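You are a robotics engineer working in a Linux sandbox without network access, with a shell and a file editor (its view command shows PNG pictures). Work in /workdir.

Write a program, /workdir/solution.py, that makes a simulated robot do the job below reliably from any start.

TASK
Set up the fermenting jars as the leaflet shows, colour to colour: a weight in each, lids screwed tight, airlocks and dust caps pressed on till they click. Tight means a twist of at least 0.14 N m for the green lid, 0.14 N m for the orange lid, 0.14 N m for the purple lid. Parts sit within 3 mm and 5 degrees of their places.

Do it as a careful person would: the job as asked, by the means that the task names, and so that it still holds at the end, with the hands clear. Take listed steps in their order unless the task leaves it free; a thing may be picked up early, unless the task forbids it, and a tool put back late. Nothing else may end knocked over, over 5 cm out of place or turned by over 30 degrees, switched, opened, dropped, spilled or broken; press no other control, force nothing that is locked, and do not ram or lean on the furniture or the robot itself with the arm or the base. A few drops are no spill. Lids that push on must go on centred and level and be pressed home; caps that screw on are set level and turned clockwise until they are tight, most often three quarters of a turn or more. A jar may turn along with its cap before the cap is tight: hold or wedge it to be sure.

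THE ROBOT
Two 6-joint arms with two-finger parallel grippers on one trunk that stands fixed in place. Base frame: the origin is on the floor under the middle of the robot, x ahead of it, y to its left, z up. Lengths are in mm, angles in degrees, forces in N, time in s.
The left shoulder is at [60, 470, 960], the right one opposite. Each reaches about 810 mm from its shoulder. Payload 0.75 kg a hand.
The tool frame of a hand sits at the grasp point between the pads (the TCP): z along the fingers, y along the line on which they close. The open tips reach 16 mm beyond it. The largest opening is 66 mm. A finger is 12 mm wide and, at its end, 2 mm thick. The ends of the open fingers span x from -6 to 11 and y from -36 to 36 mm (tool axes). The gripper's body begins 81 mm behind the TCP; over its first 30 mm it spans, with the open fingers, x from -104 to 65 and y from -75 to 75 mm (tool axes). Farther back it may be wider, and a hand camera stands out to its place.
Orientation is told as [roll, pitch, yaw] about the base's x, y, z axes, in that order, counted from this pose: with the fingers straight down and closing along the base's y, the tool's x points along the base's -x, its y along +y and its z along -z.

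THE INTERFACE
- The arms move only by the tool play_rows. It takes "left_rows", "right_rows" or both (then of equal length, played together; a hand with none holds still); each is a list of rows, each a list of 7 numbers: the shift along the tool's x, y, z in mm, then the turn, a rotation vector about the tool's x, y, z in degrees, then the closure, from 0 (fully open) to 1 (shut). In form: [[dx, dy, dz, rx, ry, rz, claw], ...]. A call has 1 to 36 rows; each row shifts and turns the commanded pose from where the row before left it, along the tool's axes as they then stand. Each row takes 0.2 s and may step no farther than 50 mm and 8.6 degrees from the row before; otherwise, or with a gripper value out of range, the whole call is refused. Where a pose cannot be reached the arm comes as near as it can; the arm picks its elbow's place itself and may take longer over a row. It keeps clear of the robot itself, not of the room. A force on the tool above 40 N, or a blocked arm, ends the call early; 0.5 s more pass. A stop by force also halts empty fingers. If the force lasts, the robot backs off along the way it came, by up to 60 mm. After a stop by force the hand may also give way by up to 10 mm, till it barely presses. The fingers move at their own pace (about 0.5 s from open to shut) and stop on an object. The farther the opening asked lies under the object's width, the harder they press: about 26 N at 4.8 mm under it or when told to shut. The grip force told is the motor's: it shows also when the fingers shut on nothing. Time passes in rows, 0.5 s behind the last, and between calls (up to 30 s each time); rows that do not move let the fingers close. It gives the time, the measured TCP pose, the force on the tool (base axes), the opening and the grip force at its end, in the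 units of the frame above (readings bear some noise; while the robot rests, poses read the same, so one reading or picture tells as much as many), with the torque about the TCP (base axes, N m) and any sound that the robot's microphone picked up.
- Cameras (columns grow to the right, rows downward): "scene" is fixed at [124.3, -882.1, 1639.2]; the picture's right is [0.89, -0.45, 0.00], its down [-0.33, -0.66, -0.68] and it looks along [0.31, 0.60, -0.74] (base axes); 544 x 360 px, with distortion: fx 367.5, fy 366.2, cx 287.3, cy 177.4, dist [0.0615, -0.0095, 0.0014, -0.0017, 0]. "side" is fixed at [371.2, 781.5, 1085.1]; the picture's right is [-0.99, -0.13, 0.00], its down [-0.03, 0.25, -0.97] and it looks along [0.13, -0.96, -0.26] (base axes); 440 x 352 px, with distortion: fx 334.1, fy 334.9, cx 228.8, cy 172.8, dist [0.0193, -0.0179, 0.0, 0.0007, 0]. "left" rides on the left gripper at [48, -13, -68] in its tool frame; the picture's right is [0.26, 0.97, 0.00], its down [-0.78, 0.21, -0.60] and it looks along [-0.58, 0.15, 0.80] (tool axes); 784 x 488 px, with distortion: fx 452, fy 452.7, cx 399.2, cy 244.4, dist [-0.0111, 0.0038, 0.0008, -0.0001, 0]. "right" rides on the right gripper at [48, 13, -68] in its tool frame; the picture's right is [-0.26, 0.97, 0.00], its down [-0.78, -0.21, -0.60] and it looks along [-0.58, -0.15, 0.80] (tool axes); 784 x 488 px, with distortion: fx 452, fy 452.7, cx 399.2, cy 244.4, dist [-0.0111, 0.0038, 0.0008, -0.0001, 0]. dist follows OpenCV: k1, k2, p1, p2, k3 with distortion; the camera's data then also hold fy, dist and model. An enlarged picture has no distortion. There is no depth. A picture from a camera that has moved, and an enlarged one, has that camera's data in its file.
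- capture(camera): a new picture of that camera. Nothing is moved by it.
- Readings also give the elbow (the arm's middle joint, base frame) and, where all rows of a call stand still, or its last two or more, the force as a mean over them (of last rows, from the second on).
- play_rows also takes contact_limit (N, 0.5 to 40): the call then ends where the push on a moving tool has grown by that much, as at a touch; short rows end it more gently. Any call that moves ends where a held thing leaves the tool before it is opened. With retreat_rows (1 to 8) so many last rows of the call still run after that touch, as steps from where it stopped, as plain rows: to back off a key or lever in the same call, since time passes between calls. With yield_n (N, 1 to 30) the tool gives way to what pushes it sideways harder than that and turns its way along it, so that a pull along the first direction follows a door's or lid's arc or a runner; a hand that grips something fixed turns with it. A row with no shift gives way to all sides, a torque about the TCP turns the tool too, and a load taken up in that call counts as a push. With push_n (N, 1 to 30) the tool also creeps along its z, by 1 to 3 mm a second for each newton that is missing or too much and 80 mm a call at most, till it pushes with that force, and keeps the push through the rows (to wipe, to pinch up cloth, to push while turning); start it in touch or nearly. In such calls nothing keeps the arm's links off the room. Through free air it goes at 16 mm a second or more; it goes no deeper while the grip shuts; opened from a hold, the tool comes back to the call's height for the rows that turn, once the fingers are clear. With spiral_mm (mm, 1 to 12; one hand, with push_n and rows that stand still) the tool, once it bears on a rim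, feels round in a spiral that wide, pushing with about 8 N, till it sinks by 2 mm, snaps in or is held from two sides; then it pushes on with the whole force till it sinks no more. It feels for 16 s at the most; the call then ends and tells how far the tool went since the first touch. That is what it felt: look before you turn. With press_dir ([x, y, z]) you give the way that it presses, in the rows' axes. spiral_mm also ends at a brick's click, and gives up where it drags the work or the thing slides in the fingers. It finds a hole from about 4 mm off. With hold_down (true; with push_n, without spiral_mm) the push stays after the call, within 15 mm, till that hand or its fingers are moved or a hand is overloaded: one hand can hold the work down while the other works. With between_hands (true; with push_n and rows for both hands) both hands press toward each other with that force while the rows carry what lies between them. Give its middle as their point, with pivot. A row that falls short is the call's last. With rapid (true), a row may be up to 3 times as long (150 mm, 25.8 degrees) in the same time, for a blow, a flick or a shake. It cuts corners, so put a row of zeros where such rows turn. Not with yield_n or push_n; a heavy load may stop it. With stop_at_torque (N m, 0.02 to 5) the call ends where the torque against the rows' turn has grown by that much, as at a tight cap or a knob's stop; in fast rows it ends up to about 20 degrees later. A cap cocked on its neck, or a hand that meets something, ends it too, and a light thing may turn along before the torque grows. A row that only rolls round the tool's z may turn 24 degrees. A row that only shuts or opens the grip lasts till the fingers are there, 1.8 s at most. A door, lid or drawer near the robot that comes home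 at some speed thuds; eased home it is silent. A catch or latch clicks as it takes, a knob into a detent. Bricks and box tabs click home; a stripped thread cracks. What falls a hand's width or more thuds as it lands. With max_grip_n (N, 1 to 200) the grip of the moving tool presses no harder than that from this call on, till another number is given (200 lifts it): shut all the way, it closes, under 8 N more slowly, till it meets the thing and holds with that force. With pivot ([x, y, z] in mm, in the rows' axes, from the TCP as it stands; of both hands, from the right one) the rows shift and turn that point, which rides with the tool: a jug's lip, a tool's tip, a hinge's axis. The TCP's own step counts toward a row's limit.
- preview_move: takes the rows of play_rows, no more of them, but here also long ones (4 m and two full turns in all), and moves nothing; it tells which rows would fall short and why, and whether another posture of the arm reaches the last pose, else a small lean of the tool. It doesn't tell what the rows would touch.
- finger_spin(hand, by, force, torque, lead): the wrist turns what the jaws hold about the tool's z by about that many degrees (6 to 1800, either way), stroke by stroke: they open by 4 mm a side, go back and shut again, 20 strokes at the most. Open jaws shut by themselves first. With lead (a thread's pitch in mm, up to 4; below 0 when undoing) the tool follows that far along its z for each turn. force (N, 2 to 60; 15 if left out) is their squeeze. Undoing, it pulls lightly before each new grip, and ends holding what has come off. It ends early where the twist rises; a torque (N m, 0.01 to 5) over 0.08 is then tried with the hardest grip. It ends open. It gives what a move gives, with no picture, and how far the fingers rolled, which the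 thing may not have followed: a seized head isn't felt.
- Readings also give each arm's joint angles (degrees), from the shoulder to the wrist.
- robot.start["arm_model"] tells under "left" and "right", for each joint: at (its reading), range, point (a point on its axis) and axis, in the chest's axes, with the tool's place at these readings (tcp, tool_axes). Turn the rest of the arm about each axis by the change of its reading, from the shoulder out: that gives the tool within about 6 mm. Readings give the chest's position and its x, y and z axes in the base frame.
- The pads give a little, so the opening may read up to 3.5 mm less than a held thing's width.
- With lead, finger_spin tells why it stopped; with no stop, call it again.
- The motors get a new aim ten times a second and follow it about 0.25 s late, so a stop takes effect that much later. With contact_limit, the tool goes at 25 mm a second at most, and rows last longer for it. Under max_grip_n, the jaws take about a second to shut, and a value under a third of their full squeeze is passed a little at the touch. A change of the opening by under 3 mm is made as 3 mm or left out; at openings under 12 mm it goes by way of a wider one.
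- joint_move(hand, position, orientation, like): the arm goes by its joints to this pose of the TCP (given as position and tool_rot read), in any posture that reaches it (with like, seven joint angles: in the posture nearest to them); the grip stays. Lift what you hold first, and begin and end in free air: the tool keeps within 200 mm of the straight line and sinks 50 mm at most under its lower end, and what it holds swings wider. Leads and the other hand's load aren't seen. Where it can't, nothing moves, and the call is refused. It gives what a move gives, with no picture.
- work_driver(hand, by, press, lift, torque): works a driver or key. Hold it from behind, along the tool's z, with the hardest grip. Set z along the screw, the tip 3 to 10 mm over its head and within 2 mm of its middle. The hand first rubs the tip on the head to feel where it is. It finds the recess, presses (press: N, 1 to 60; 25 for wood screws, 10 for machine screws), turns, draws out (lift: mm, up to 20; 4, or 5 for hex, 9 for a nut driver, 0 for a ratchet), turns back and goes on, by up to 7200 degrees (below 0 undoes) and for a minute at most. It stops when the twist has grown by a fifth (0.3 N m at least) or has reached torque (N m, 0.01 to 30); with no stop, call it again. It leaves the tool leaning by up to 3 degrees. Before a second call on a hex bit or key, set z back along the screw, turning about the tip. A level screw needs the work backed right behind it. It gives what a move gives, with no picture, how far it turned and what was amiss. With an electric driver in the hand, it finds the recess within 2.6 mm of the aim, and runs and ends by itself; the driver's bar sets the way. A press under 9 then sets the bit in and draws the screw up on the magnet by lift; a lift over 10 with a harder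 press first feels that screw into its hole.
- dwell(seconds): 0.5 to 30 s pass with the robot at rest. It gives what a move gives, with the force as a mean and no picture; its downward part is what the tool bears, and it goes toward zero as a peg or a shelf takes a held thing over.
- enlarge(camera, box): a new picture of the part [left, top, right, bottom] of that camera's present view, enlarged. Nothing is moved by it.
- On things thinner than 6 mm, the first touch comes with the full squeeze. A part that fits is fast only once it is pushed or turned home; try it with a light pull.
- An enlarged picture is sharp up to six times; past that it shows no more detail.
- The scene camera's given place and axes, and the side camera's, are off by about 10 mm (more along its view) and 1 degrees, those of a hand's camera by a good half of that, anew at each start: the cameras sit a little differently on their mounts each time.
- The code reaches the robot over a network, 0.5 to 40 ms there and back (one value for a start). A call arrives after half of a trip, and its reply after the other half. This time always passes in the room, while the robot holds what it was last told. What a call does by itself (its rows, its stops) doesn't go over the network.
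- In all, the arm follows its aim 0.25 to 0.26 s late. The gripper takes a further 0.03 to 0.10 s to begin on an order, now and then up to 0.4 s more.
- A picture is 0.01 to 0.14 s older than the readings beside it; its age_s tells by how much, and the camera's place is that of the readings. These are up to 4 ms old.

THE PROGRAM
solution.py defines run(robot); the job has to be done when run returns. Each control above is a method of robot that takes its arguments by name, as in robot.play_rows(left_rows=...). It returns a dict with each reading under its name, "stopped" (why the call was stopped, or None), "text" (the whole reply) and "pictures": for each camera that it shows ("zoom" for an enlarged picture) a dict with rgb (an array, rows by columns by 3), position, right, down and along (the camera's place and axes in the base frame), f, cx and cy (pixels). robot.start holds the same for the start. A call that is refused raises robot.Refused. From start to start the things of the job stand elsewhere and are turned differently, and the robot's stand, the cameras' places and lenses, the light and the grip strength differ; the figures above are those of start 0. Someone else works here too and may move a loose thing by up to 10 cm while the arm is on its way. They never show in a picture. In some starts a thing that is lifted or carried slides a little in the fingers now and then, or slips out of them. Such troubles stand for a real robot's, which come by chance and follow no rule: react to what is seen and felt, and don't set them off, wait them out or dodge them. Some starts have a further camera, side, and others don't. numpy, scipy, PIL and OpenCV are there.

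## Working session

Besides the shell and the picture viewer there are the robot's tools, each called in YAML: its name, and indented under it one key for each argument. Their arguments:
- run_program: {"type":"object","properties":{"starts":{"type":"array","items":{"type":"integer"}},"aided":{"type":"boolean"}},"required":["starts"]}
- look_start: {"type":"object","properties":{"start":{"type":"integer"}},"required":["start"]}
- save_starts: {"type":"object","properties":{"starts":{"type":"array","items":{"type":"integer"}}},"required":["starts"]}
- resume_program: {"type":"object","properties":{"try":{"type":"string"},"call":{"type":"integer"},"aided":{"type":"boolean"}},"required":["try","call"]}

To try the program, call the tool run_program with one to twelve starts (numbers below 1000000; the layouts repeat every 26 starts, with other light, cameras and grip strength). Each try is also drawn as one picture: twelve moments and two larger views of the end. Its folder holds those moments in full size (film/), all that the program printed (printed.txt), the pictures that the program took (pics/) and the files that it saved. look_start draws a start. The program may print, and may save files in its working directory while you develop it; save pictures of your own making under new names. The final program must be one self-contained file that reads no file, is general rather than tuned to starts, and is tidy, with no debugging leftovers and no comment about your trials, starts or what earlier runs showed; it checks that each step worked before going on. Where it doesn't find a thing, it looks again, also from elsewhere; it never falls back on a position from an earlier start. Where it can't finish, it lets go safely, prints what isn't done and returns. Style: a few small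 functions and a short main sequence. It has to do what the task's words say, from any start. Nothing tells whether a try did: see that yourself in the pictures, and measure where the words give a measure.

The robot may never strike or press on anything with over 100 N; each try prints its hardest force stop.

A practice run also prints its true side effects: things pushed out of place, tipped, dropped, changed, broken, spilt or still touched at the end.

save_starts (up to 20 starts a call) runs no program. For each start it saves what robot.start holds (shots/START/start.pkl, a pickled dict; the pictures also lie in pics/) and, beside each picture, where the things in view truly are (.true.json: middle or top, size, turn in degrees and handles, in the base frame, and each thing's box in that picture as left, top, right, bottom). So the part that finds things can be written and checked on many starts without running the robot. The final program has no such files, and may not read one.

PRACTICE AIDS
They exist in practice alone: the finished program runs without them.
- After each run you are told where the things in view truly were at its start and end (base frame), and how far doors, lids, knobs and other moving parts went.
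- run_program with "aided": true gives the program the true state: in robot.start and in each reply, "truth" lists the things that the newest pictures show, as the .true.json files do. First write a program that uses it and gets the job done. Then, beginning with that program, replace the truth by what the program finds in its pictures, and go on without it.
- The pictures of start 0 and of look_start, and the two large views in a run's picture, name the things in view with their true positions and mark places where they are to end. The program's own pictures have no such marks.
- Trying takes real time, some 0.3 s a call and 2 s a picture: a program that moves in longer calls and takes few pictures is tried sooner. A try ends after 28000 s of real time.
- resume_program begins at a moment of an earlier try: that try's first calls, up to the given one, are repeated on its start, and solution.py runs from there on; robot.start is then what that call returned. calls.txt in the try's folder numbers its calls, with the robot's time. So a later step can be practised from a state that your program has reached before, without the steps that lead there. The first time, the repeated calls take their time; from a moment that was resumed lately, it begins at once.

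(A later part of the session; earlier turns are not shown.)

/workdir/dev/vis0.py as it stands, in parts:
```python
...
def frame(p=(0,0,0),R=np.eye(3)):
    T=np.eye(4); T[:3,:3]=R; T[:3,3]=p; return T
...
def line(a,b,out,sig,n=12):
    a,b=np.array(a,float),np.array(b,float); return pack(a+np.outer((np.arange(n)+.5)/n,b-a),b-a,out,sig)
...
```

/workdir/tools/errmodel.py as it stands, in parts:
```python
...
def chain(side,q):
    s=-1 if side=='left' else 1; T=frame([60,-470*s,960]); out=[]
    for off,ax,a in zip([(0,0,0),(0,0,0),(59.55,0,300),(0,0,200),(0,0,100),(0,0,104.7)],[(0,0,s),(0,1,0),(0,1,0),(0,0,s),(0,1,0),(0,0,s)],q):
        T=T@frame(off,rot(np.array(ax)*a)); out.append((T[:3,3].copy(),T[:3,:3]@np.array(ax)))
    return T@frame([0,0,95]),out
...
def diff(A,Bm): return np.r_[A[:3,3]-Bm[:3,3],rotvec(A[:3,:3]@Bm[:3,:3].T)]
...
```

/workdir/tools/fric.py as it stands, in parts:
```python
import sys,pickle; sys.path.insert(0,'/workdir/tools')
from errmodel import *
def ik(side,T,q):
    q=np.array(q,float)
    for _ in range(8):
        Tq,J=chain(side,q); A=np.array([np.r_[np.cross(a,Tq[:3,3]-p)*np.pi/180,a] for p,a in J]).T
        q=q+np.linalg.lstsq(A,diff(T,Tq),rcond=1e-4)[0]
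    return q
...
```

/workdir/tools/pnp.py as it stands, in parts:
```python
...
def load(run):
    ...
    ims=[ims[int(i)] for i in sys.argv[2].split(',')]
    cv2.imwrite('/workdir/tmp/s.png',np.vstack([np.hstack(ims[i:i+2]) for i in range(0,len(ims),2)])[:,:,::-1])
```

View /workdir/start0/pics/000_scene.png

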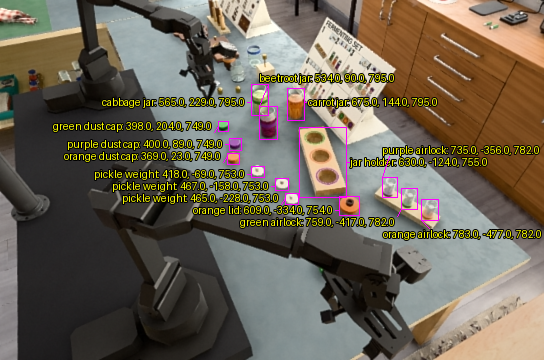

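View /workdir/start0/pics/000_side.png

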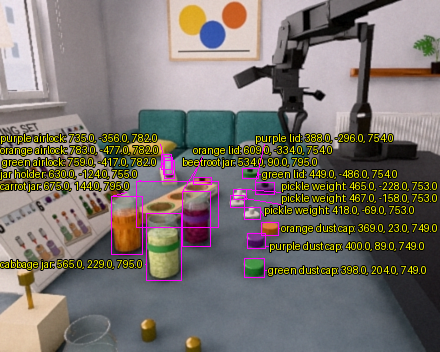

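```bash
cd /workdir && cat dev/e4.py && cut -c1-230 runs/007_start7/log.txt | head -80
```

```text
def run(robot):
    L,R=Arm(robot,'left'),Arm(robot,'right')
    say(robot.preview_move(right_rows=[[0,0,0,0,0,0,0]])['text'])
    say(robot.preview_move(right_rows=[[-600,0,0,0,0,0,0]])['text'])
    L.go([250,400,1020],att(-20,0))
    p=np.array([560,-200,900.]); A=att(R.az(p),0); R.go(p,A,rest=2)
    u=rot([0,0,R.az(p)])
    for ax in (2,0,1):
        for d in [2]*6+[-2]*12+[2]*6:
            R.go(R.cp+u[:,ax]*d,rest=2,tag=f'ax{ax}')
    for ax in (2,0,1):
        for d in [.3]*4+[-.3]*8+[.3]*4:
            R.go(R.cp,R.cR@rot(np.eye(3)[ax]*d),rest=2,tag=f'rx{ax}')
    r=robot.joint_move(hand='right',position=[500,-300,950],orientation=[0,0,10]); say(r['text']); R.read(r); R.cp=np.array([500,-300,950.]); R.cR=att(10,0)
    R.wait()
    for p in ([560,-200,900],[400,-400,900],[400,-100,800],[600,-400,850],[560,-200,900]):
        R.go(p,att(R.az(p),0),rest=2)
every row is in reach
right hand would fall short: row 1 (row 1: the arm is stretched; short by 429.0 mm and 0.0 degrees; no clear posture reaches the last pose from here)
   2.4 l go p[ 251.1  397.4 1022.5] e[ 1.1 -2.6  2.5] er[-0.6 -0.7  0.1] F[ 3.8 -1.8  2.1] M[ 2. -9.  7.] gap66.1 gf0.0 q[ 20.5 -29.8 125.1   0.3  83.8   0.5]  
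   4.9 r go p[ 559.  -198.8  903.6] e[-1.   1.2  3.6] er[-0.2  0.4 -0.3] F[-13.7  -7.8  -1.2] M[ 0. -6. -7.] gap66.1 gf0.0 q[28.5 50.6 39.6  0.1 90.3  0.4]  
   6.0 r ax2 p[ 558.8 -198.8  904.1] e[-1.2  1.2  2.1] er[-0.1  0.5 -0.3] F[-13.8  -6.5  -1.6] M[ -1. -10.  -6.] gap66.1 gf0.2 q[28.5 50.6 39.5  0.1 90.5  0.3]  
   7.1 r ax2 p[ 558.6 -199.1  905.1] e[-1.4  0.9  1.1] er[-0.2  0.6 -0.3] F[-12.3  -6.7  -1.5] M[ 0. -7. -5.] gap66.1 gf0.2 q[28.5 50.6 39.3  0.1 90.7  0.3]  
   8.2 r ax2 p[ 558.4 -199.3  905.3] e[-1.6  0.7 -0.7] er[-0.2  0.6 -0.3] F[-11.3  -5.5  -2. ] M[  5. -12.  -5.] gap66.1 gf0.0 q[28.5 50.6 39.2  0.1 90.8  0.3]  
   9.3 r ax2 p[ 558.4 -199.4  907. ] e[-1.6  0.6 -1. ] er[-0.2  0.7 -0.3] F[-11.4  -4.9  -2.6] M[ -1. -10.  -7.] gap66.1 gf0.0 q[28.5 50.6 39.   0.1 91.1  0.3]  
  10.4 r ax2 p[ 559.4 -199.   911.2] e[-0.6  1.   1.2] er[-0.1  0.4 -0.3] F[-13.3  -7.3  -1.9] M[ 1. -8. -7.] gap66.1 gf0.1 q[28.5 50.7 38.   0.1 91.8  0.3]  
  11.7 r ax2 p[ 560.  -198.6  911.9] e[ 0.   1.4 -0.1] er[-0.1  0.4 -0.3] F[-10.2  -4.7  -0.6] M[-4. -2. -7.] gap66.1 gf0.0 q[28.5 51.  37.1  0.1 92.3  0.3]  
  12.8 r ax2 p[ 560.4 -198.4  911.8] e[0.4 1.6 1.8] er[-0.1  0.3 -0.3] F[-4.2 -2.4 -0.4] M[-8.  5. -3.] gap66.1 gf0.0 q[28.5 51.1 37.1  0.1 92.2  0.3]  
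  13.8 r ax2 p[ 560.8 -198.3  911.4] e[0.8 1.7 3.4] er[-0.   0.2 -0.3] F[-6.1 -3.2  0.9] M[-9.  4. -5.] gap66.1 gf0.1 q[28.5 51.1 37.1  0.1 92.   0.3]  
  15.0 r ax2 p[ 561.7 -197.9  908.1] e[1.7 2.1 2.1] er[ 0.   0.1 -0.3] F[4.8 2.4 2. ] M[-7.  8. -9.] gap66.1 gf0.1 q[28.4 51.3 37.5  0.1 91.4  0.3]  
  16.1 r ax2 p[ 562.  -197.7  907.8] e[2.  2.3 3.8] er[ 0.1  0.  -0.3] F[-3.4 -1.1  1.3] M[-8.  0. -8.] gap66.1 gf0.1 q[28.4 51.3 37.5  0.1 91.3  0.3]  
  17.2 r ax2 p[ 561.6 -198.   903.1] e[1.6 2.  1.1] er[-0.   0.2 -0.3] F[5.4 3.3 2.3] M[-7.  5. -6.] gap66.1 gf0.0 q[28.4 51.3 38.3  0.1 90.6  0.3]  
  18.3 r ax2 p[ 560.5 -198.6  896.5] e[ 0.5  1.4 -3.5] er[-0.2  0.6 -0.3] F[8.7 5.2 2.9] M[-7.  7. -4.] gap66.1 gf0.1 q[28.4 51.4 39.4  0.1 89.8  0.3]  
  19.4 r ax2 p[ 560.6 -198.6  893.6] e[ 0.6  1.4 -4.4] er[-0.2  0.7 -0.3] F[9.3 5.5 1.7] M[-8.  4. -3.] gap66.1 gf0.0 q[28.4 51.4 39.9  0.1 89.4  0.3]  
  20.5 r ax2 p[ 561.  -198.5  893.7] e[ 1.   1.5 -2.3] er[-0.1  0.4 -0.3] F[5.  3.  1.5] M[-9.  4. -4.] gap66.1 gf0.0 q[28.4 51.4 39.9  0.1 89.1  0.3]  
  21.6 r ax2 p[ 561.3 -198.3  892.6] e[ 1.3  1.7 -1.4] er[-0.1  0.4 -0.3] F[6.8 3.5 1.1] M[-10.   7. -10.] gap66.1 gf0.0 q[28.4 51.4 40.1  0.1 88.9  0.3]  
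  22.7 r ax2 p[ 560.6 -198.8  887.6] e[ 0.6  1.2 -4.4] er[-0.2  0.6 -0.3] F[7.8 5.9 1.9] M[-11.   3.  -6.] gap66.1 gf0.1 q[28.4 51.5 41.   0.1 88.2  0.2]  
  23.8 r ax2 p[ 560.7 -198.8  887.5] e[ 0.7  1.2 -2.5] er[-0.2  0.6 -0.3] F[1.8 1.6 1.7] M[-5.  3. -8.] gap66.1 gf0.0 q[28.4 51.5 41.   0.1 88.1  0.2]  
  24.9 r ax2 p[ 561.  -198.4  885.3] e[ 1.   1.6 -2.7] er[-0.1  0.5 -0.3] F[5.  2.2 1.1] M[-7.  5. -4.] gap66.1 gf0.1 q[28.4 51.5 41.4  0.1 87.6  0.2]  
  26.0 r ax2 p[ 559.8 -199.   885.4] e[-0.2  1.  -4.6] er[-0.3  0.8 -0.3] F[-6.9 -2.6 -2.1] M[ 0. -7. -1.] gap66.1 gf0.0 q[28.4 51.5 41.4  0.1 88.   0.2]  
  27.1 r ax2 p[ 559.8 -199.   885.5] e[-0.2  1.  -6.5] er[-0.3  0.8 -0.3] F[-1.  -0.3 -1.6] M[ 4. -7. -2.] gap66.1 gf0.0 q[28.4 51.5 41.4  0.1 88.   0.2]  
  28.2 r ax2 p[ 559.3 -199.6  889.2] e[-0.7  0.4 -4.8] er[-0.4  0.9 -0.3] F[-8.6 -4.4 -1.7] M[ 2. -9. -4.] gap66.1 gf0.0 q[28.4 51.4 40.8  0.1 88.8  0.2]  
  29.4 r ax2 p[ 559.2 -199.6  889.4] e[-0.8  0.4 -6.6] er[-0.4  0.9 -0.3] F[-2.2 -1.7 -2. ] M[-2. -6. -1.] gap66.1 gf0.1 q[28.4 51.4 40.7  0.1 88.9  0.2]  
  30.5 r ax2 p[ 558.9 -199.8  891.2] e[-1.1  0.2 -6.8] er[-0.5  1.1 -0.3] F[-6.5 -3.6 -2.5] M[  2. -11.  -5.] gap66.1 gf0.0 q[28.4 51.4 40.5  0.1 89.3  0.2]  
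  31.6 r ax2 p[ 558.8 -199.9  892.1] e[-1.2  0.1 -7.9] er[-0.4  1.  -0.3] F[-1.3 -0.1 -2.1] M[  2. -10.  -3.] gap66.1 gf0.0 q[28.4 51.4 40.3  0.1 89.5  0.2]  
  32.7 r ax0 p[ 561.1 -198.6  901.2] e[-0.7  0.4  1.2] er[-0.1  0.5 -0.3] F[-14.4  -6.7  -1.8] M[  0. -13.  -4.] gap66.1 gf0.0 q[28.4 51.3 38.7  0.1 90.5  0.2]  
  33.8 r ax0 p[ 563.2 -197.5  900.9] e[-0.3  0.6  0.9] er[-0.1  0.4 -0.3] F[-14.3  -7.4  -1.5] M[ 4. -9. -2.] gap66.1 gf0.1 q[28.4 52.3 37.   0.1 91.2  0.2]  
  34.9 r ax0 p[ 564.9 -196.6  900.3] e[-0.4  0.5  0.3] er[-0.1  0.5 -0.3] F[-15.5  -7.4  -1.5] M[ 2. -9. -4.] gap66.1 gf0.1 q[28.4 53.3 35.   0.1 92.2  0.2]  
  36.0 r ax0 p[ 566.4 -195.7  901. ] e[-0.6  0.5  1. ] er[-0.1  0.4 -0.3] F[-13.9  -7.3  -1.1] M[  2. -10.  -3.] gap66.1 gf0.1 q[28.4 54.  33.6  0.1 92.8  0.2]  
  37.1 r ax0 p[ 568.6 -194.5  900.4] e[-0.2  0.7  0.4] er[-0.1  0.4 -0.3] F[-14.9  -7.3  -1.7] M[-1. -8. -7.] gap66.1 gf0.0 q[28.4 55.2 31.3  0.1 93.9  0.2]  
  38.2 r ax0 p[ 570.3 -193.8  900. ] e[-0.3  0.5  0. ] er[-0.1  0.5 -0.3] F[-15.5  -6.9  -1. ] M[ 1. -6. -1.] gap66.1 gf0.1 q[28.4 56.5 28.9  0.1 95.1  0.2]  
  39.3 r ax0 p[ 569.2 -194.5  889.4] e[  0.4   0.7 -10.6] er[-0.5  1.2 -0.3] F[14.6  8.9  0.9] M[-7.  9. -5.] gap66.1 gf0.1 q[28.4 56.8 30.3  0.1 94.2  0.2]  
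  40.4 r ax0 p[ 567.4 -195.3  886.9] e[  0.4   0.9 -13.1] er[-0.7  1.5 -0.3] F[16.3  9.1 -0.2] M[-6.  6. -2.] gap66.1 gf0.1 q[28.4 56.3 31.8  0.1 93.4  0.2]  
  41.5 r ax0 p[ 566.  -196.   887.5] e[  0.7   1.1 -12.5] er[-0.6  1.4 -0.3] F[16.4  8.9  0.1] M[-6.  7. -1.] gap66.1 gf0.0 q[28.4 55.4 33.5  0.1 92.6  0.2]  
  42.6 r ax0 p[ 564.  -197.1  887.2] e[  0.5   1.  -12.8] er[-0.6  1.4 -0.3] F[16.6  9.4 -0.2] M[-4.  4. -5.] gap66.1 gf0.0 q[28.4 54.2 35.8  0.1 91.5  0.2]  
  43.7 r ax0 p[ 562.  -198.1  887.1] e[  0.2   0.9 -12.9] er[-0.6  1.4 -0.3] F[16.1  8.8  0.4] M[-4.  9. -2.] gap66.1 gf0.1 q[28.4 53.4 37.5  0.1 90.7  0.2]  
  44.9 r ax0 p[ 560.4 -199.1  887.3] e[  0.4   0.9 -12.7] er[-0.6  1.3 -0.3] F[15.3  8.7  0.2] M[-11.   8.  -3.] gap66.1 gf0.1 q[28.4 52.6 38.9  0.1 90.   0.2]  
  46.0 r ax0 p[ 558.8 -199.9  887.9] e[  0.6   1.1 -12.1] er[-0.6  1.4 -0.3] F[14.9  8.3  0.4] M[-5.  6. -2.] gap66.1 gf0.1 q[28.4 51.8 40.3  0.1 89.4  0.2]  
  47.1 r ax0 p[ 556.5 -201.   887.9] e[  0.    0.9 -12.1] er[-0.6  1.3 -0.3] F[15.7  8.5 -0.6] M[-7.  1. -3.] gap66.1 gf0.1 q[28.4 50.9 42.1  0.1 88.5  0.2]  
  48.2 r ax0 p[ 554.7 -201.9  887.4] e[ -0.    1.  -12.6] er[-0.6  1.3 -0.3] F[15.8  7.7  0.5] M[-4.  8. -2.] gap66.1 gf0.0 q[28.4 50.2 43.5  0.1 87.8  0.2]  
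  49.3 r ax0 p[ 553.4 -202.8  887.6] e[  0.4   1.  -12.4] er[-0.6  1.3 -0.3] F[14.5  8.6 -0.6] M[-5.  8. -6.] gap66.1 gf0.1 q[28.4 49.6 44.6  0.1 87.3  0.2]  
  50.4 r ax0 p[ 551.8 -203.7  887.4] e[  0.6   1.1 -12.6] er[-0.6  1.3 -0.3] F[13.9  7.8 -0.1] M[-3.  6. -6.] gap66.1 gf0.1 q[28.4 49.  45.7  0.1 86.8  0.2]  
  51.5 r ax0 p[ 549.4 -204.8  887.7] e[ -0.    0.9 -12.3] er[-0.6  1.3 -0.3] F[14.2  8.6  0.4] M[-7.  8. -3.] gap66.1 gf0.1 q[28.4 48.2 47.2  0.1 86.1  0.2]  
  52.6 r ax0 p[ 549.2 -205.3  888.4] e[ -2.   -0.5 -11.6] er[-0.7  1.5 -0.3] F[-2.6 -1.1 -3.8] M[ 3. -8. -1.] gap66.1 gf0.1 q[28.4 48.1 47.2  0.1 86.3  0.2]  
  53.7 r ax0 p[ 551.8 -203.6  896.5] e[-1.2  0.2 -3.5] er[-0.3  0.8 -0.3] F[-10.4  -4.4  -2.1] M[ 0. -9. -1.] gap66.1 gf0.1 q[28.4 48.  45.8  0.1 87.   0.2]  
  54.8 r ax0 p[ 554.8 -202.2  899.7] e[ 0.1  0.7 -0.3] er[-0.1  0.5 -0.3] F[-12.1  -6.3  -1. ] M[ 5. -6.  0.] gap66.1 gf0.1 q[28.4 48.7 44.   0.1 87.8  0.2]  
  55.9 r ax0 p[ 556.  -201.3  900. ] e[-0.5  0.6  0. ] er[-0.1  0.4 -0.3] F[-13.1  -8.2  -2.3] M[ 6. -8. -5.] gap66.1 gf0.1 q[28.4 49.1 43.1  0.1 88.2  0.2]  
  57.0 r ax0 p[ 557.4 -200.6  900.3] e[-0.8  0.4  0.3] er[-0.1  0.5 -0.3] F[-12.8  -7.5  -1. ] M[ 2. -8. -5.] gap66.1 gf0.0 q[28.4 49.7 41.9  0.1 88.9  0.2]  
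  58.1 r ax0 p[ 559.5 -199.4  901.1] e[-0.5  0.6  1.1] er[-0.1  0.4 -0.3] F[-13.   -7.8  -0.9] M[ 5. -9.  1.] gap66.1 gf0.0 q[28.4 50.5 40.2  0.1 89.7  0.2]  
  59.2 r ax1 p[ 559.9 -199.1  901.2] e[ 0.9 -0.9  1.2] er[-0.1  0.4 -0.3] F[-13.1  -7.4  -1.7] M[  1. -11.   2.] gap66.1 gf0.1 q[28.4 50.7 39.8  0.1 89.9  0.2]  
  60.3 r ax1 p[ 559.5 -197.9  901.4] e[ 1.4 -1.4  1.4] er[-0.1  0.4 -0.2] F[-11.8  -6.8  -0.9] M[ 2. -5.  0.] gap66.1 gf0.1 q[28.5 50.9 39.4  0.1 90.2  0.3]  
  61.5 r ax1 p[ 558.8 -196.5  901.4] e[ 1.7 -1.8  1.4] er[-0.1  0.4 -0.2] F[-5.6 -3.8 -0.2] M[-4.  2.  8.] gap66.1 gf0.1 q[28.7 51.  39.3  0.1 90.2  0.5]  
  62.6 r ax1 p[ 558.9 -193.8  901.3] e[ 2.7 -0.8  1.3] er[ 0.   0.1 -0.2] F[3.6 1.7 1.2] M[-3.  9.  6.] gap66.1 gf0.1 q[28.9 51.  39.3  0.1 89.8  0.7]  
  63.7 r ax1 p[ 557.6 -192.9  898.4] e[ 2.4 -1.7 -1.6] er[-0.1  0.3 -0.2] F[6.  3.8 1.7] M[-7.  5.  7.] gap66.1 gf0.2 q[29.1 51.  39.8  0.1 89.6  0.8]  
  64.8 r ax1 p[ 556.  -191.6  898.5] e[ 1.7 -2.2 -1.5] er[-0.1  0.5 -0.2] F[-5.5 -3.1 -0.6] M[ 2. -6.  6.] gap66.1 gf0.1 q[29.3 51.  39.8  0.1 89.7  1. ]  
  65.9 r ax1 p[ 555.8 -191.6  898.6] e[ 0.6 -0.4 -1.4] er[-0.1  0.5 -0.2] F[-7.6 -5.2 -0.9] M[ 4. -8.  3.] gap66.1 gf0.0 q[29.3 51.  39.8  0.1 89.7  1. ]  
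  67.0 r ax1 p[ 556.5 -191.3  898.5] e[ 0.3  1.7 -1.5] er[-0.1  0.3 -0.2] F[4.6 1.7 1.9] M[-3.  7. -2.] gap66.1 gf0.1 q[29.3 51.  39.8  0.1 89.6  1. ]  
  68.1 r ax1 p[ 556.4 -192.   898.5] e[-0.7  2.7 -1.5] er[-0.1  0.5 -0.2] F[-1.8 -0.1  0.2] M[-2. -2. -7.] gap66.1 gf0.0 q[29.2 51.  39.8  0.1 89.7  0.9]  
  69.2 r ax1 p[ 557.2 -194.   896.5] e[-0.9  2.5 -3.5] er[-0.2  0.6 -0.2] F[7.5 4.7 1.5] M[-7.  5. -7.] gap66.1 gf0.0 q[29.  51.1 40.1  0.1 89.4  0.7]  
  70.3 r ax1 p[ 558.  -196.   896.3] e[-1.   2.2 -3.7] er[-0.2  0.6 -0.2] F[-0.1 -0.6 -1.6] M[  1.  -4. -10.] gap66.1 gf0.0 q[28.8 51.  40.2  0.1 89.4  0.5]  
  71.4 r ax1 p[ 557.9 -196.5  896.3] e[-2.1  3.5 -3.7] er[-0.2  0.7 -0.2] F[-4.9 -4.1 -1.3] M[ 3. -5. -7.] gap66.1 gf0.0 q[28.7 51.  40.2  0.1 89.5  0.5]  
  72.5 r ax1 p[ 559.2 -198.8  897.6] e[-1.8  3.  -2.4] er[-0.2  0.7 -0.2] F[-11.1  -5.8  -2.4] M[ 1. -7. -7.] gap66.1 gf0.1 q[28.5 51.  40.   0.1 89.7  0.2]  
  73.6 r ax1 p[ 560.4 -200.3  898.6] e[-1.5  3.2 -1.4] er[-0.2  0.6 -0.2] F[-7.5 -3.1 -0.7] M[  2.  -7. -12.] gap66.1 gf0.1 q[28.3 51.  39.8  0.1 89.8  0. ]  
  74.7 r ax1 p[ 562.1 -202.7  898.7] e[-0.8  2.6 -1.3] er[-0.2  0.6 -0.2] F[-2.4 -1.3  1.2] M[-4.  3. -7.] gap66.1 gf0.1 q[28.  51.  39.8  0.1 89.8 -0.3]  
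  75.8 r ax1 p[ 562.6 -203.9  898.5] e[-1.2  3.1 -1.5] er[-0.1  0.5 -0.1] F[-8.  -3.2  0. ] M[-5.  3. -5.] gap66.1 gf0.0 q[27.8 51.  39.8  0.1 89.8 -0.5]  
  77.0 r ax1 p[ 563.7 -205.9  900.5] e[-1.1  2.9  0.5] er[-0.1  0.4 -0.2] F[-14.4  -6.5  -0.9] M[ 1. -8. -9.] gap66.1 gf0.0 q[27.6 51.  39.4  0.1 90.1 -0.7]  
  78.1 r ax1 p[ 564.8 -207.2  900.8] e[-0.9  3.4  0.8] er[-0.1  0.4 -0.1] F[-12.7  -5.2  -2.1] M[ 1. -5. -7.] gap66.1 gf0.1 q[27.5 51.  39.4  0.1 90.1 -0.8]  
  79.2 r ax1 p[ 565.2 -206.9  899.2] e[ 0.4  1.9 -0.8] er[-0.1  0.3 -0.1] F[6.7 3.6 2.6] M[-6.  8. -5.] gap66.1 gf0.1 q[27.5 51.1 39.5  0.1 89.8 -0.8]  
  80.3 r ax1 p[ 564.6 -207.1  898.2] e[ 0.8 -0.1 -1.8] er[-0.1  0.5 -0.1] F[1.4 0.5 0.9] M[-1.  3.  1.] gap66.1 gf0.2 q[27.5 51.1 39.7  0.1 89.7 -0.8]  
  81.4 r ax1 p[ 564.5 -207.1  898.2] e[ 1.6 -1.8 -1.8] er[-0.1  0.5 -0.2] F[ 0.8 -0.7  0.6] M[-3.  0.  5.] gap66.1 gf0.0 q[27.5 51.1 39.7  0.1 89.7 -0.8]  
  82.5 r ax1 p[ 563.2 -205.2  896.5] e[ 1.3 -1.7 -3.5] er[-0.1  0.6 -0.1] F[3.5 2.1 0.6] M[ 1. -8.  7.] gap66.1 gf0.1 q[27.7 51.1 40.   0.1 89.5 -0.6]  
  83.6 r ax1 p[ 562.  -203.2  896.6] e[ 1.  -1.4 -3.4] er[-0.2  0.6 -0.1] F[-2.9 -2.4 -0.9] M[ 4. -2.  9.] gap66.1 gf0.1 q[28.  51.1 40.1  0.1 89.6 -0.4]  
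  84.7 r ax1 p[ 561.3 -202.1  896.5] e[ 1.3 -2.1 -3.5] er[-0.2  0.7 -0.2] F[-4.4 -2.8 -0.3] M[ 4. -7.  9.] gap66.1 gf0.0 q[28.1 51.1 40.   0.1 89.6 -0.2]  
  85.8 r rx2 p[ 560.7 -200.8  896.5] e[ 0.7 -0.8 -3.5] er[-0.2  0.7  0.1] F[-2.5 -2.7 -1. ] M[ 3. -1.  9.] gap66.1 gf0.1 q[28.2 51.1 40.   0.1 89.6 -0.1]  
  87.0 r rx2 p[ 560.2 -200.7  899.1] e[ 0.2 -0.7 -0.9] er[-0.2  0.8  0. ] F[-11.3  -6.5  -2.7] M[ -4. -11.   7.] gap66.1 gf0.1 q[28.2 51.  39.7  0.2 90.1  0.4]  
  88.1 r rx2 p[ 560.2 -200.6  899.1] e[ 0.2 -0.6 -0.9] er[-0.1  0.7  0.3] F[-11.4  -6.7  -1.5] M[ 0. -9.  9.] gap66.1 gf0.0 q[28.2 51.1 39.6  0.2 90.1  0.4]  
  89.2 r rx2 p[ 561.6 -200.   899.1] e[ 1.6  0.  -0.9] er[-0.   0.3  0. ] F[5.3 3.  1.4] M[-5. 11.  5.] gap66.1 gf0.1 q[28.2 51.1 39.5  0.1 89.7  1. ]  
```

```bash
cd /workdir && cat > tools/fric2.py <<'E'
import sys,pickle; sys.path.insert(0,'/workdir/tools')
from fric import *
M=pickle.load(open(sys.argv[1],'rb'))
rows=[]
for m in M:
    if m['side']!='right': continue
    q=m['q'][[0,1,3,4,5,6]]; qm=ik('right',frame(m['p'],m['R']),q); qc=ik('right',frame(m['cp'],m['cR']),q)
    T,J=chain('right',qm); A=np.array([np.r_[np.cross(a,T[:3,3]-p)/1000,a] for p,a in J]).T
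    F=np.array(m['r'].get('right_mean force',m['F']))
    tau=A.T@np.r_[F,m['M']]
    rows.append((m['tag'],qc,qm,tau))
pickle.dump(rows,open('tmp/fr.pkl','wb'))
import cv2
W=1500;H=170; im=np.full((H*6,W,3),255,np.uint8); n=len(rows)
for j in range(6):
    qc=np.array([r[1][j] for r in rows]); qm=np.array([r[2][j] for r in rows]); t=np.array([r[3][j] for r in rows])
    d=np.r_[0,np.diff(qc)]
    def pl(v,sc,c):
        P=np.c_[np.arange(n)*W/n,H*j+H/2-np.clip(v*sc,-H/2,H/2)].astype(np.int32); cv2.polylines(im,[P],False,c,1,cv2.LINE_AA)
        for p in P: cv2.circle(im,tuple(p),2,c,-1)
    cv2.line(im,(0,H*j+H//2),(W,H*j+H//2),(200,200,200)); cv2.line(im,(0,H*j),(W,H*j),(0,0,0))
    pl(qc-qm,60,(0,0,255)); pl(d,60,(0,160,0)); pl(-t,60/np.abs(t).max(),(255,0,0)); cv2.putText(im,f'j{j} max tau {np.abs(t).max():.2f}',(5,H*j+14),0,.45,(0,0,0))
cv2.imwrite('tmp/s.png',im)
E
python3 tools/fric2.py runs/007_start7/moves.pkl
```

```text
(no output)
```

View /workdir/tmp/s.png

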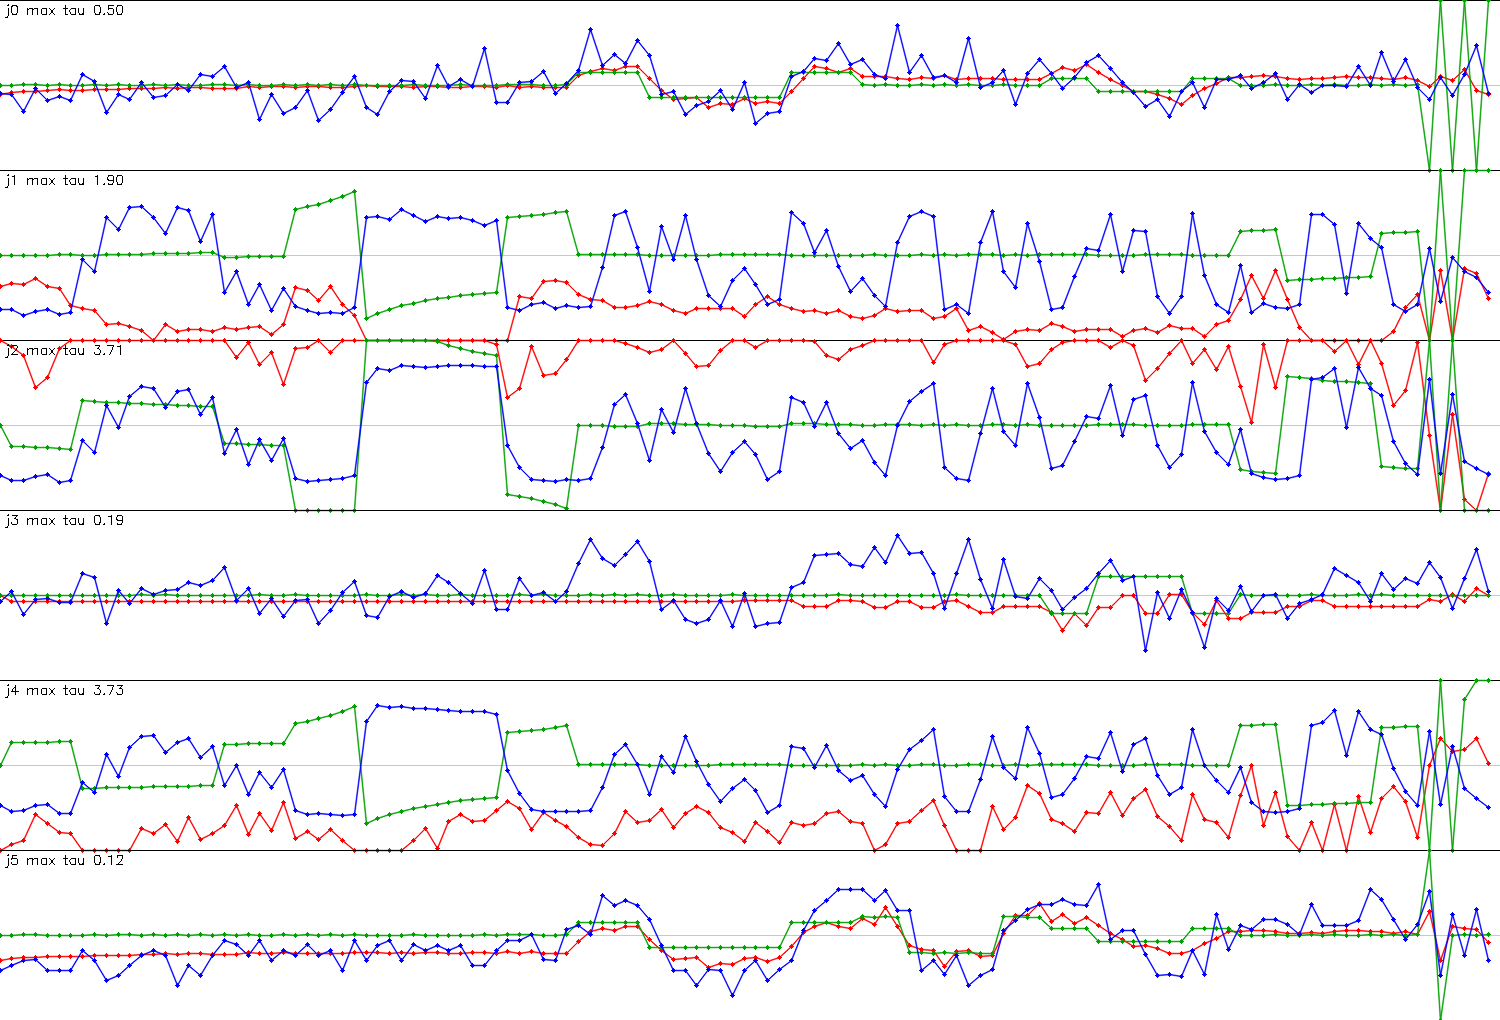

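```bash
cd /workdir && cut -c1-200 runs/007_start7/log.txt | sed -n 78,160p | cut -c1-165; head -c 1500 runs/007_start7/calls.txt
```

```text
  87.0 r rx2 p[ 560.2 -200.7  899.1] e[ 0.2 -0.7 -0.9] er[-0.2  0.8  0. ] F[-11.3  -6.5  -2.7] M[ -4. -11.   7.] gap66.1 gf0.1 q[28.2 51.  39.7  0.2 90.1  0.4]  
  88.1 r rx2 p[ 560.2 -200.6  899.1] e[ 0.2 -0.6 -0.9] er[-0.1  0.7  0.3] F[-11.4  -6.7  -1.5] M[ 0. -9.  9.] gap66.1 gf0.0 q[28.2 51.1 39.6  0.2 90.1  0.4]  
  89.2 r rx2 p[ 561.6 -200.   899.1] e[ 1.6  0.  -0.9] er[-0.   0.3  0. ] F[5.3 3.  1.4] M[-5. 11.  5.] gap66.1 gf0.1 q[28.2 51.1 39.5  0.1 89.7  1. ]  
  90.3 r rx2 p[ 561.5 -199.9  899. ] e[ 1.5  0.1 -1. ] er[-0.   0.3 -0.3] F[4.1 1.2 1.4] M[-8. -1.  5.] gap66.1 gf0.1 q[28.2 51.1 39.5  0.1 89.7  1. ]  
  91.4 r rx2 p[ 561.7 -199.6  898.6] e[ 1.7  0.4 -1.4] er[ 0.1  0.3 -0.4] F[6.5 4.  2.1] M[-10.   3.  -7.] gap66.1 gf0.0 q[28.2 51.1 39.6  0.2 89.6  0.8]  
  92.5 r rx2 p[ 560.7 -200.1  895. ] e[ 0.7 -0.1 -5. ] er[-0.1  0.6 -0.4] F[10.5  4.4  1.1] M[-11.   6.  -5.] gap66.1 gf0.2 q[28.2 51.1 40.2  0.3 89.3  0.5]  
  93.6 r rx2 p[ 560.7 -200.9  896.8] e[ 0.7 -0.9 -3.2] er[-0.2  0.7 -0.7] F[-10.4  -5.2  -1.8] M[ 6. -2. -8.] gap66.1 gf0.0 q[28.3 51.1 40.   0.1 89.6  0.5]  
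  94.7 r rx2 p[ 560.5 -200.4  900.6] e[ 0.5 -0.4  0.6] er[-0.2  0.6 -0.4] F[-13.2  -7.3  -1.4] M[ -2. -11.  -4.] gap66.1 gf0.1 q[28.3 51.1 39.2  0.1 90.4 -0.1]  
  95.8 r rx2 p[ 561.2 -199.8  900.6] e[1.2 0.2 0.6] er[-0.1  0.6 -0.4] F[-14.6  -6.9  -2.1] M[ -3.  -8. -10.] gap66.1 gf0.1 q[28.3 51.3 38.8  0.2 90.5 -0.4]  
  97.0 r rx2 p[ 561.8 -199.1  900.7] e[1.8 0.9 0.7] er[ 0.1  0.4 -0.5] F[-3.1 -1.9  0.7] M[-11.   3.  -8.] gap66.1 gf0.1 q[28.3 51.4 38.7  0.3 90.3 -0.6]  
  98.1 r rx2 p[ 561.4 -199.4  894.9] e[ 1.4  0.6 -5.1] er[ 0.   0.6 -0.5] F[5.7 2.3 1.5] M[ 0.  4. -7.] gap66.1 gf0.0 q[28.3 51.4 39.6  0.3 89.5 -0.9]  
  99.2 r rx2 p[ 560.5 -200.1  894.3] e[ 0.5 -0.1 -5.7] er[-0.3  0.9 -0.1] F[-4.1 -1.5 -0.4] M[-3. -8.  1.] gap66.1 gf0.1 q[28.3 51.4 39.8  0.2 89.7 -1. ]  
 100.3 r rx2 p[ 560.5 -200.1  894.4] e[ 0.5 -0.1 -5.6] er[-0.2  0.8  0.2] F[-4.5 -1.8 -1.4] M[  1. -10.   3.] gap66.1 gf0.0 q[28.3 51.4 39.8  0.2 89.7 -1. ]  
 101.4 r rx2 p[ 561.  -199.8  892.8] e[ 1.   0.2 -7.2] er[-0.1  0.6  0.2] F[11.2  5.   0.4] M[2. 9. 5.] gap66.1 gf0.0 q[28.3 51.5 40.   0.2 89.2 -0.6]  
 102.5 r rx2 p[ 560.7 -199.9  892.9] e[ 0.7  0.1 -7.1] er[-0.2  0.7  0.4] F[ 1.6  1.  -0.9] M[ 8. -5.  6.] gap66.1 gf0.0 q[28.3 51.4 40.1  0.2 89.2 -0.5]  
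 103.6 r rx0 p[ 560.5 -200.7  895.2] e[ 0.5 -0.7 -4.8] er[-0.1  0.8  0. ] F[-8.  -5.4 -2.1] M[ 7. -4.  6.] gap66.1 gf0.0 q[28.3 51.4 39.7  0.  89.8 -0.1]  
 104.7 r rx0 p[ 560.6 -200.6  895.3] e[ 0.6 -0.6 -4.7] er[0.1 1.  0. ] F[-8.5 -5.1 -1.6] M[ 9. -4.  7.] gap66.1 gf0.1 q[28.3 51.4 39.7  0.  89.8 -0.1]  
 105.8 r rx0 p[ 561.  -200.9  895.6] e[ 1.  -0.9 -4.4] er[-0.1  0.8 -0.1] F[-1.2 -2.2 -1.6] M[ 0. 10.  6.] gap66.1 gf0.1 q[28.4 51.4 39.6 -0.6 89.8  0.1]  
 106.9 r rx0 p[ 561.7 -200.9  895.2] e[ 1.7 -0.9 -4.8] er[ 0.2  0.8 -0.1] F[-1.1 -1.1 -0.4] M[ 9. -2.  6.] gap66.1 gf0.0 q[28.5 51.4 39.7 -0.7 89.6  0.1]  
 108.0 r rx0 p[ 561.6 -200.7  895.2] e[ 1.6 -0.7 -4.8] er[-0.1  0.6 -0.1] F[ 2.4  1.2 -1.1] M[ 6.  1. 10.] gap66.1 gf0.1 q[28.5 51.4 39.7 -0.7 89.6  0.1]  
 109.2 r rx0 p[ 561.6 -199.3  894.4] e[ 1.6  0.7 -5.6] er[-0.   0.4 -0.1] F[9.2 6.  2.2] M[-8.  3. -1.] gap66.1 gf0.1 q[28.5 51.4 39.8 -0.4 89.3  0.1]  
 110.3 r rx0 p[ 560.8 -199.4  894.3] e[ 0.8  0.6 -5.7] er[-0.3  0.6 -0.1] F[-3.  -0.8 -0.4] M[-2. -4.  1.] gap66.1 gf0.1 q[28.5 51.4 39.8 -0.3 89.5  0.1]  
 111.4 r rx0 p[ 560.7 -198.3  894.4] e[ 0.7  1.7 -5.6] er[-0.2  0.4 -0.1] F[5.2 3.  1.5] M[-9.  1.  1.] gap66.1 gf0.1 q[28.5 51.4 39.8  0.  89.3  0.1]  
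 112.5 r rx0 p[ 558.9 -198.2  891.7] e[-1.1  1.8 -8.3] er[-0.2  0.9 -0.1] F[ 1.1  0.6 -0.2] M[ 9.  1. -4.] gap66.1 gf0.0 q[28.4 51.4 40.3  0.6 89.2  0. ]  
 113.6 r rx0 p[ 557.9 -198.2  892.2] e[-2.1  1.8 -7.8] er[-0.3  1.2 -0.1] F[-3.7 -1.  -1.4] M[-4. -7. -8.] gap66.1 gf0.0 q[28.3 51.4 40.3  0.9 89.5 -0.1]  
 114.7 r rx0 p[ 558.5 -198.3  894.6] e[-1.5  1.7 -5.4] er[-0.5  0.9 -0.1] F[-8.5 -3.9 -2.7] M[ 1. -9. -8.] gap66.1 gf0.0 q[28.3 51.3 39.9  0.9 89.8 -0.1]  
 115.8 r rx0 p[ 558.2 -197.4  895.6] e[-1.8  2.6 -4.4] er[-0.5  0.9  0. ] F[-3.1 -0.4 -0.8] M[-9.  6. -8.] gap66.1 gf0.0 q[28.2 51.3 39.7  1.2 90.  -0.2]  
 116.9 r rx0 p[ 559.2 -197.2  893.2] e[-0.8  2.8 -6.8] er[-0.1  0.8 -0.1] F[10.9  6.4  0.2] M[-3. 11. -3.] gap66.1 gf0.1 q[28.2 51.4 40.1  1.2 89.3 -0.2]  
 118.0 r rx0 p[ 558.8 -198.   893.2] e[-1.2  2.  -6.8] er[-0.   1.1 -0.1] F[-1.2 -1.6 -0.3] M[ 7.  2. -8.] gap66.1 gf0.1 q[28.2 51.4 40.2  1.1 89.5 -0.1]  
 119.2 r rx0 p[ 558.8 -200.5  893.3] e[-1.2 -0.5 -6.7] er[-0.5  1.1 -0.1] F[-4.  -3.3 -1.9] M[ 9. -7.  4.] gap66.1 gf0.0 q[28.2 51.3 40.1  0.4 89.8 -0.1]  
 120.3 r rx0 p[ 559.3 -200.2  896. ] e[-0.7 -0.2 -4. ] er[-0.1  1.1 -0.1] F[-9.7 -4.8 -2.8] M[ 9. -4. -3.] gap66.1 gf0.1 q[28.2 51.3 39.7  0.4 90.  -0.1]  
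 121.4 r rx1 p[ 559.7 -200.   896.1] e[-0.3  0.  -3.9] er[ 0.1  0.7 -0.1] F[ 0.   0.1 -0.6] M[-3.  8.  2.] gap66.1 gf0.0 q[28.2 51.3 39.7  0.4 90.  -0.1]  
 122.5 r rx1 p[ 560.  -200.5  896.9] e[ 0.  -0.5 -3.1] er[ 0.1  0.4 -0.1] F[-10.8  -6.2  -2.1] M[ 8. -4.  1.] gap66.1 gf0.0 q[28.2 51.3 39.5  0.3 90.2 -0.1]  
 123.6 r rx1 p[ 560.6 -200.3  899.7] e[ 0.6 -0.3 -0.3] er[ 0.1  0.5 -0.1] F[-13.   -7.   -1.4] M[ 4. -2.  3.] gap66.1 gf0.1 q[28.2 52.1 37.6  0.3 91.7 -0.1]  
 124.7 r rx1 p[ 560.4 -200.2  900.7] e[ 0.4 -0.2  0.7] er[ 0.2  0.2 -0.1] F[-13.8  -7.1  -1.8] M[ 9. -6.  3.] gap66.1 gf0.1 q[28.2 52.1 37.3  0.2 92.  -0.1]  
 125.8 r rx1 p[ 560.5 -200.1  900.7] e[ 0.5 -0.1  0.7] er[-0.   0.4 -0.1] F[-12.6  -6.7  -1.6] M[ 8. -6.  2.] gap66.1 gf0.1 q[28.3 52.1 37.3  0.2 92.  -0.1]  
 127.0 r rx1 p[ 560.6 -200.   900.7] e[0.6 0.  0.7] er[-0.2  0.7 -0.1] F[-11.7  -6.9  -2. ] M[ 6. -4.  0.] gap66.1 gf0.1 q[28.3 52.1 37.3  0.2 92.  -0.1]  
 128.1 r rx1 p[ 561.7 -199.9  892.5] e[ 1.7  0.1 -7.5] er[-0.3  0.8 -0.1] F[12.3  6.2  0.6] M[-3.  8.  6.] gap66.1 gf0.0 q[28.3 52.3 38.6  0.1 90.3 -0.1]  
 129.2 r rx1 p[ 561.6 -199.9  892.5] e[ 1.6  0.1 -7.5] er[-0.4  1.  -0.1] F[12.1  7.6  1. ] M[-3.  6.  2.] gap66.1 gf0.0 q[28.3 52.2 38.6  0.1 90.3 -0.1]  
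 130.3 r rx1 p[ 560.3 -200.4  887.8] e[  0.3  -0.4 -12.2] er[-0.4  1.2 -0.1] F[15.7  8.9 -1. ] M[-10.   2.   2.] gap66.1 gf0.0 q[28.3 51.6 40.8  0.2 88.7 -0.1]  
 131.4 r rx1 p[ 559.5 -201.   888. ] e[ -0.5  -1.  -12. ] er[-0.7  1.7 -0.1] F[-0.2 -0.3 -3.4] M[ -1. -10.   2.] gap66.1 gf0.1 q[28.3 51.5 40.9  0.2 88.8 -0.1]  
 132.5 r rx1 p[ 560.3 -200.5  888.5] e[  0.3  -0.5 -11.5] er[-0.4  1.2 -0.1] F[15.6  8.   0.5] M[-1.  7.  3.] gap66.1 gf0.0 q[28.3 50.7 42.3  0.2 87.4 -0.1]  
 133.6 r rx1 p[ 560.2 -200.5  888.6] e[  0.2  -0.5 -11.4] er[-0.5  1.4 -0.1] F[ 8.7  5.8 -1. ] M[3. 5. 9.] gap66.1 gf0.0 q[28.3 50.7 42.3  0.2 87.4 -0.1]  
 134.7 r rx1 p[ 560.2 -200.4  888.8] e[  0.2  -0.4 -11.2] er[-0.4  1.2 -0.1] F[ 8.7  4.3 -0.4] M[3. 6. 7.] gap66.1 gf0.1 q[28.3 50.7 42.3  0.2 87.4 -0.1]  
 135.9 r rx1 p[ 558.8 -200.9  889.1] e[ -1.2  -0.9 -10.9] er[-0.4  1.2 -0.1] F[-1.4 -1.4 -3. ] M[ 3. -4.  3.] gap66.1 gf0.0 q[28.3 50.6 42.4  0.2 87.8 -0.1]  
 137.0 r rx1 p[ 559.4 -200.9  894.4] e[-0.6 -0.9 -5.6] er[-0.3  0.9 -0.1] F[-7.7 -4.3 -2.6] M[ 6. -6. -1.] gap66.1 gf0.1 q[28.3 50.5 41.5  0.2 88.6 -0.1]  
 138.1 r rx1 p[ 560.  -200.   900.6] e[0.  0.  0.6] er[-0.1  0.5 -0.1] F[-13.   -7.7  -2.4] M[ 1. -8.  2.] gap66.1 gf0.2 q[28.3 50.7 40.   0.2 89.8 -0.1]  
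time: 139.5
left_position: [248.7, 399.1, 1021.5]
left_tool_rot: [-0.4, -0.6, -20.0]
left_contact_force: [-0.1, -0.3, 0.3]
left_moment: [-0.02, -0.01, -0.02]
left_finger_gap: 66.1
left_grasp_force: 0.0
left_joint angles: [20.2, -30.2, 0.0, 125.6, 0.4, 84.1, 0.1]
left_elbow: [-32.9, 504.0, 1248.9]
right_position: [498.8, -299.9, 934.2]
right_tool_rot: [-0.3, 2.0, 10.4]
right_contact_force: [9.8, 2.7, -0.5]
right_moment: [-0.06, -0.01, 0.11]
right_finger_gap: 66.1
right_grasp_force: 0.1
right_joint angles: [21.2, 26.2, 0.0, 77.1, 0.1, 78.8, 10.7]
right_elbow: [232.9, -403.1, 1203.1]
chest position: [-0.2, 0.1, 960.1]
chest axes: [[1.0, 0.0, 0.0], [0.0, 1.0, 0.0], [0.0, 0.0, 1.0]]
 140.4 r wait p[ 498.5 -300.   934. ] e[ -1.5   0.  -16. ] er[-0.6  1.9  0.4] F[10.1  3.8  0.1] M[-11.   2.   9.] gap66.1 gf0.0 q[21.2 26.2 77.2  0.1 78.7 10.7]  
 142.3 r go p[ 556.1 -203.3  888.7] e[ -3.9  -3.3 -11.3] er[-0.6  1.4 -0.6] F[-14.   -7.4  -1.2] M[ -1. -11.  -8.] gap66.1 gf0.0 q[28.2 50.3 43.1  0.1 88.1  0.4]  
 145.1 r go p[ 399.8 -400.5  889.3] e[ -0.2  -0.5 -10.7] er[-0.3  1.5  0.1] F[ 6.9  2.8 -1.3] M[ 3. 10.  4.] gap66.1 gf0.2 q[ 11.6   7.6 114.7   0.   59.3  -0.2]  
 148.2 r go p[ 396.5 -106.7  792.5] e[-3.5 -6.7 -7.5] er[-0.8  0.9 -0.2] F[-7.  -7.1  2. ] M[  3. -11.  -4.] gap66.1 gf0.0 q[47.1 41.2 79.8  0.1 60.2 -0.2]  
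 151.7 r go p[ 593.3 -400.3  839.4] e[ -6.7  -0.3 -10.6] er[-0.3  1.4  0.2] F[-9.9 -2.7  0.8] M[ 1. -3.  5.] gap66.1 gf0.2 q[ 7.5 45.6 61.6 -0.1 74.2 -0.2]  
 154.0 r go p[ 556.  -200.4  888.7] e[ -4.   -0.4 -11.3] er[-0.7  1.3  0. ] F[-13.   -6.4  -1.7] M[  0. -12.  -5.] gap66.1 gf0.0 q[28.5 50.9 42.   0.  88.7  0. ]  
1 0.1 s preview_move
2 0.1 s preview_move
3 2.4 s play_rows
4 4.9 s play_rows
5 6.0 s play_rows
6 7.1 s play_rows
7 8.2 s play_rows
8 9.3 s play_rows
9 10.4 s play_rows
10 11.7 s play_rows
11 12.8 s play_rows
12 13.8 s play_rows
13 15.0 s play_rows
14 16.1 s play_rows
15 17.2 s play_rows
16 18.3 s play_rows
17 19.4 s play_rows
18 20.5 s play_rows
19 21.6 s play_rows
20 22.7 s play_rows
21 23.8 s play_rows
22 24.9 s play_rows
23 26.0 s play_rows
24 27.1 s play_rows
25 28.2 s play_rows
26 29.4 s play_rows
27 30.5 s play_rows
28 31.6 s play_rows
29 32.7 s play_rows
30 33.8 s play_rows
31 34.9 s play_rows
32 36.0 s play_rows
33 37.1 s play_rows
34 38.2 s play_rows
35 39.3 s play_rows
36 40.4 s play_rows
37 41.5 s play_rows
38 42.6 s play_rows
39 43.7 s play_rows
40 44.9 s play_rows
41 46.0 s play_rows
42 47.1 s play_rows
43 48.2 s play_rows
44 49.3 s play_rows
45 50.4 s play_rows
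46 51.5 s play_rows
47 52.6 s play_rows
48 53.7 s play_rows
49 54.8 s play_rows
50 55.9 s play_rows
51 57.0 s play_rows
52 58.1 s play_rows
53 59.2 s play_rows
54 60.3 s play_rows
55 61.5 s play_rows
56 62.6 s play_rows
57 63.7 s play_rows
58 64.8 s play_rows
59 65.9 s play_rows
60 67.0 s play_rows
61 68.1 s play_rows
62 69.2 s play_rows
63 70.3 s play_rows
64 71.4 s play_rows
65 72.5 s play_rows
66 73.6 s play_rows
67 74.7 s play_rows
68 75.8 s play_rows
69 77.0 s play_rows
70 78.1 s play_rows
71 79.2 s play_rows
72 80.3 s play_rows
73 81.4 s play_rows
74 82.5 s play_rows
75 83.6 s play_rows
76 84.7 s p
```

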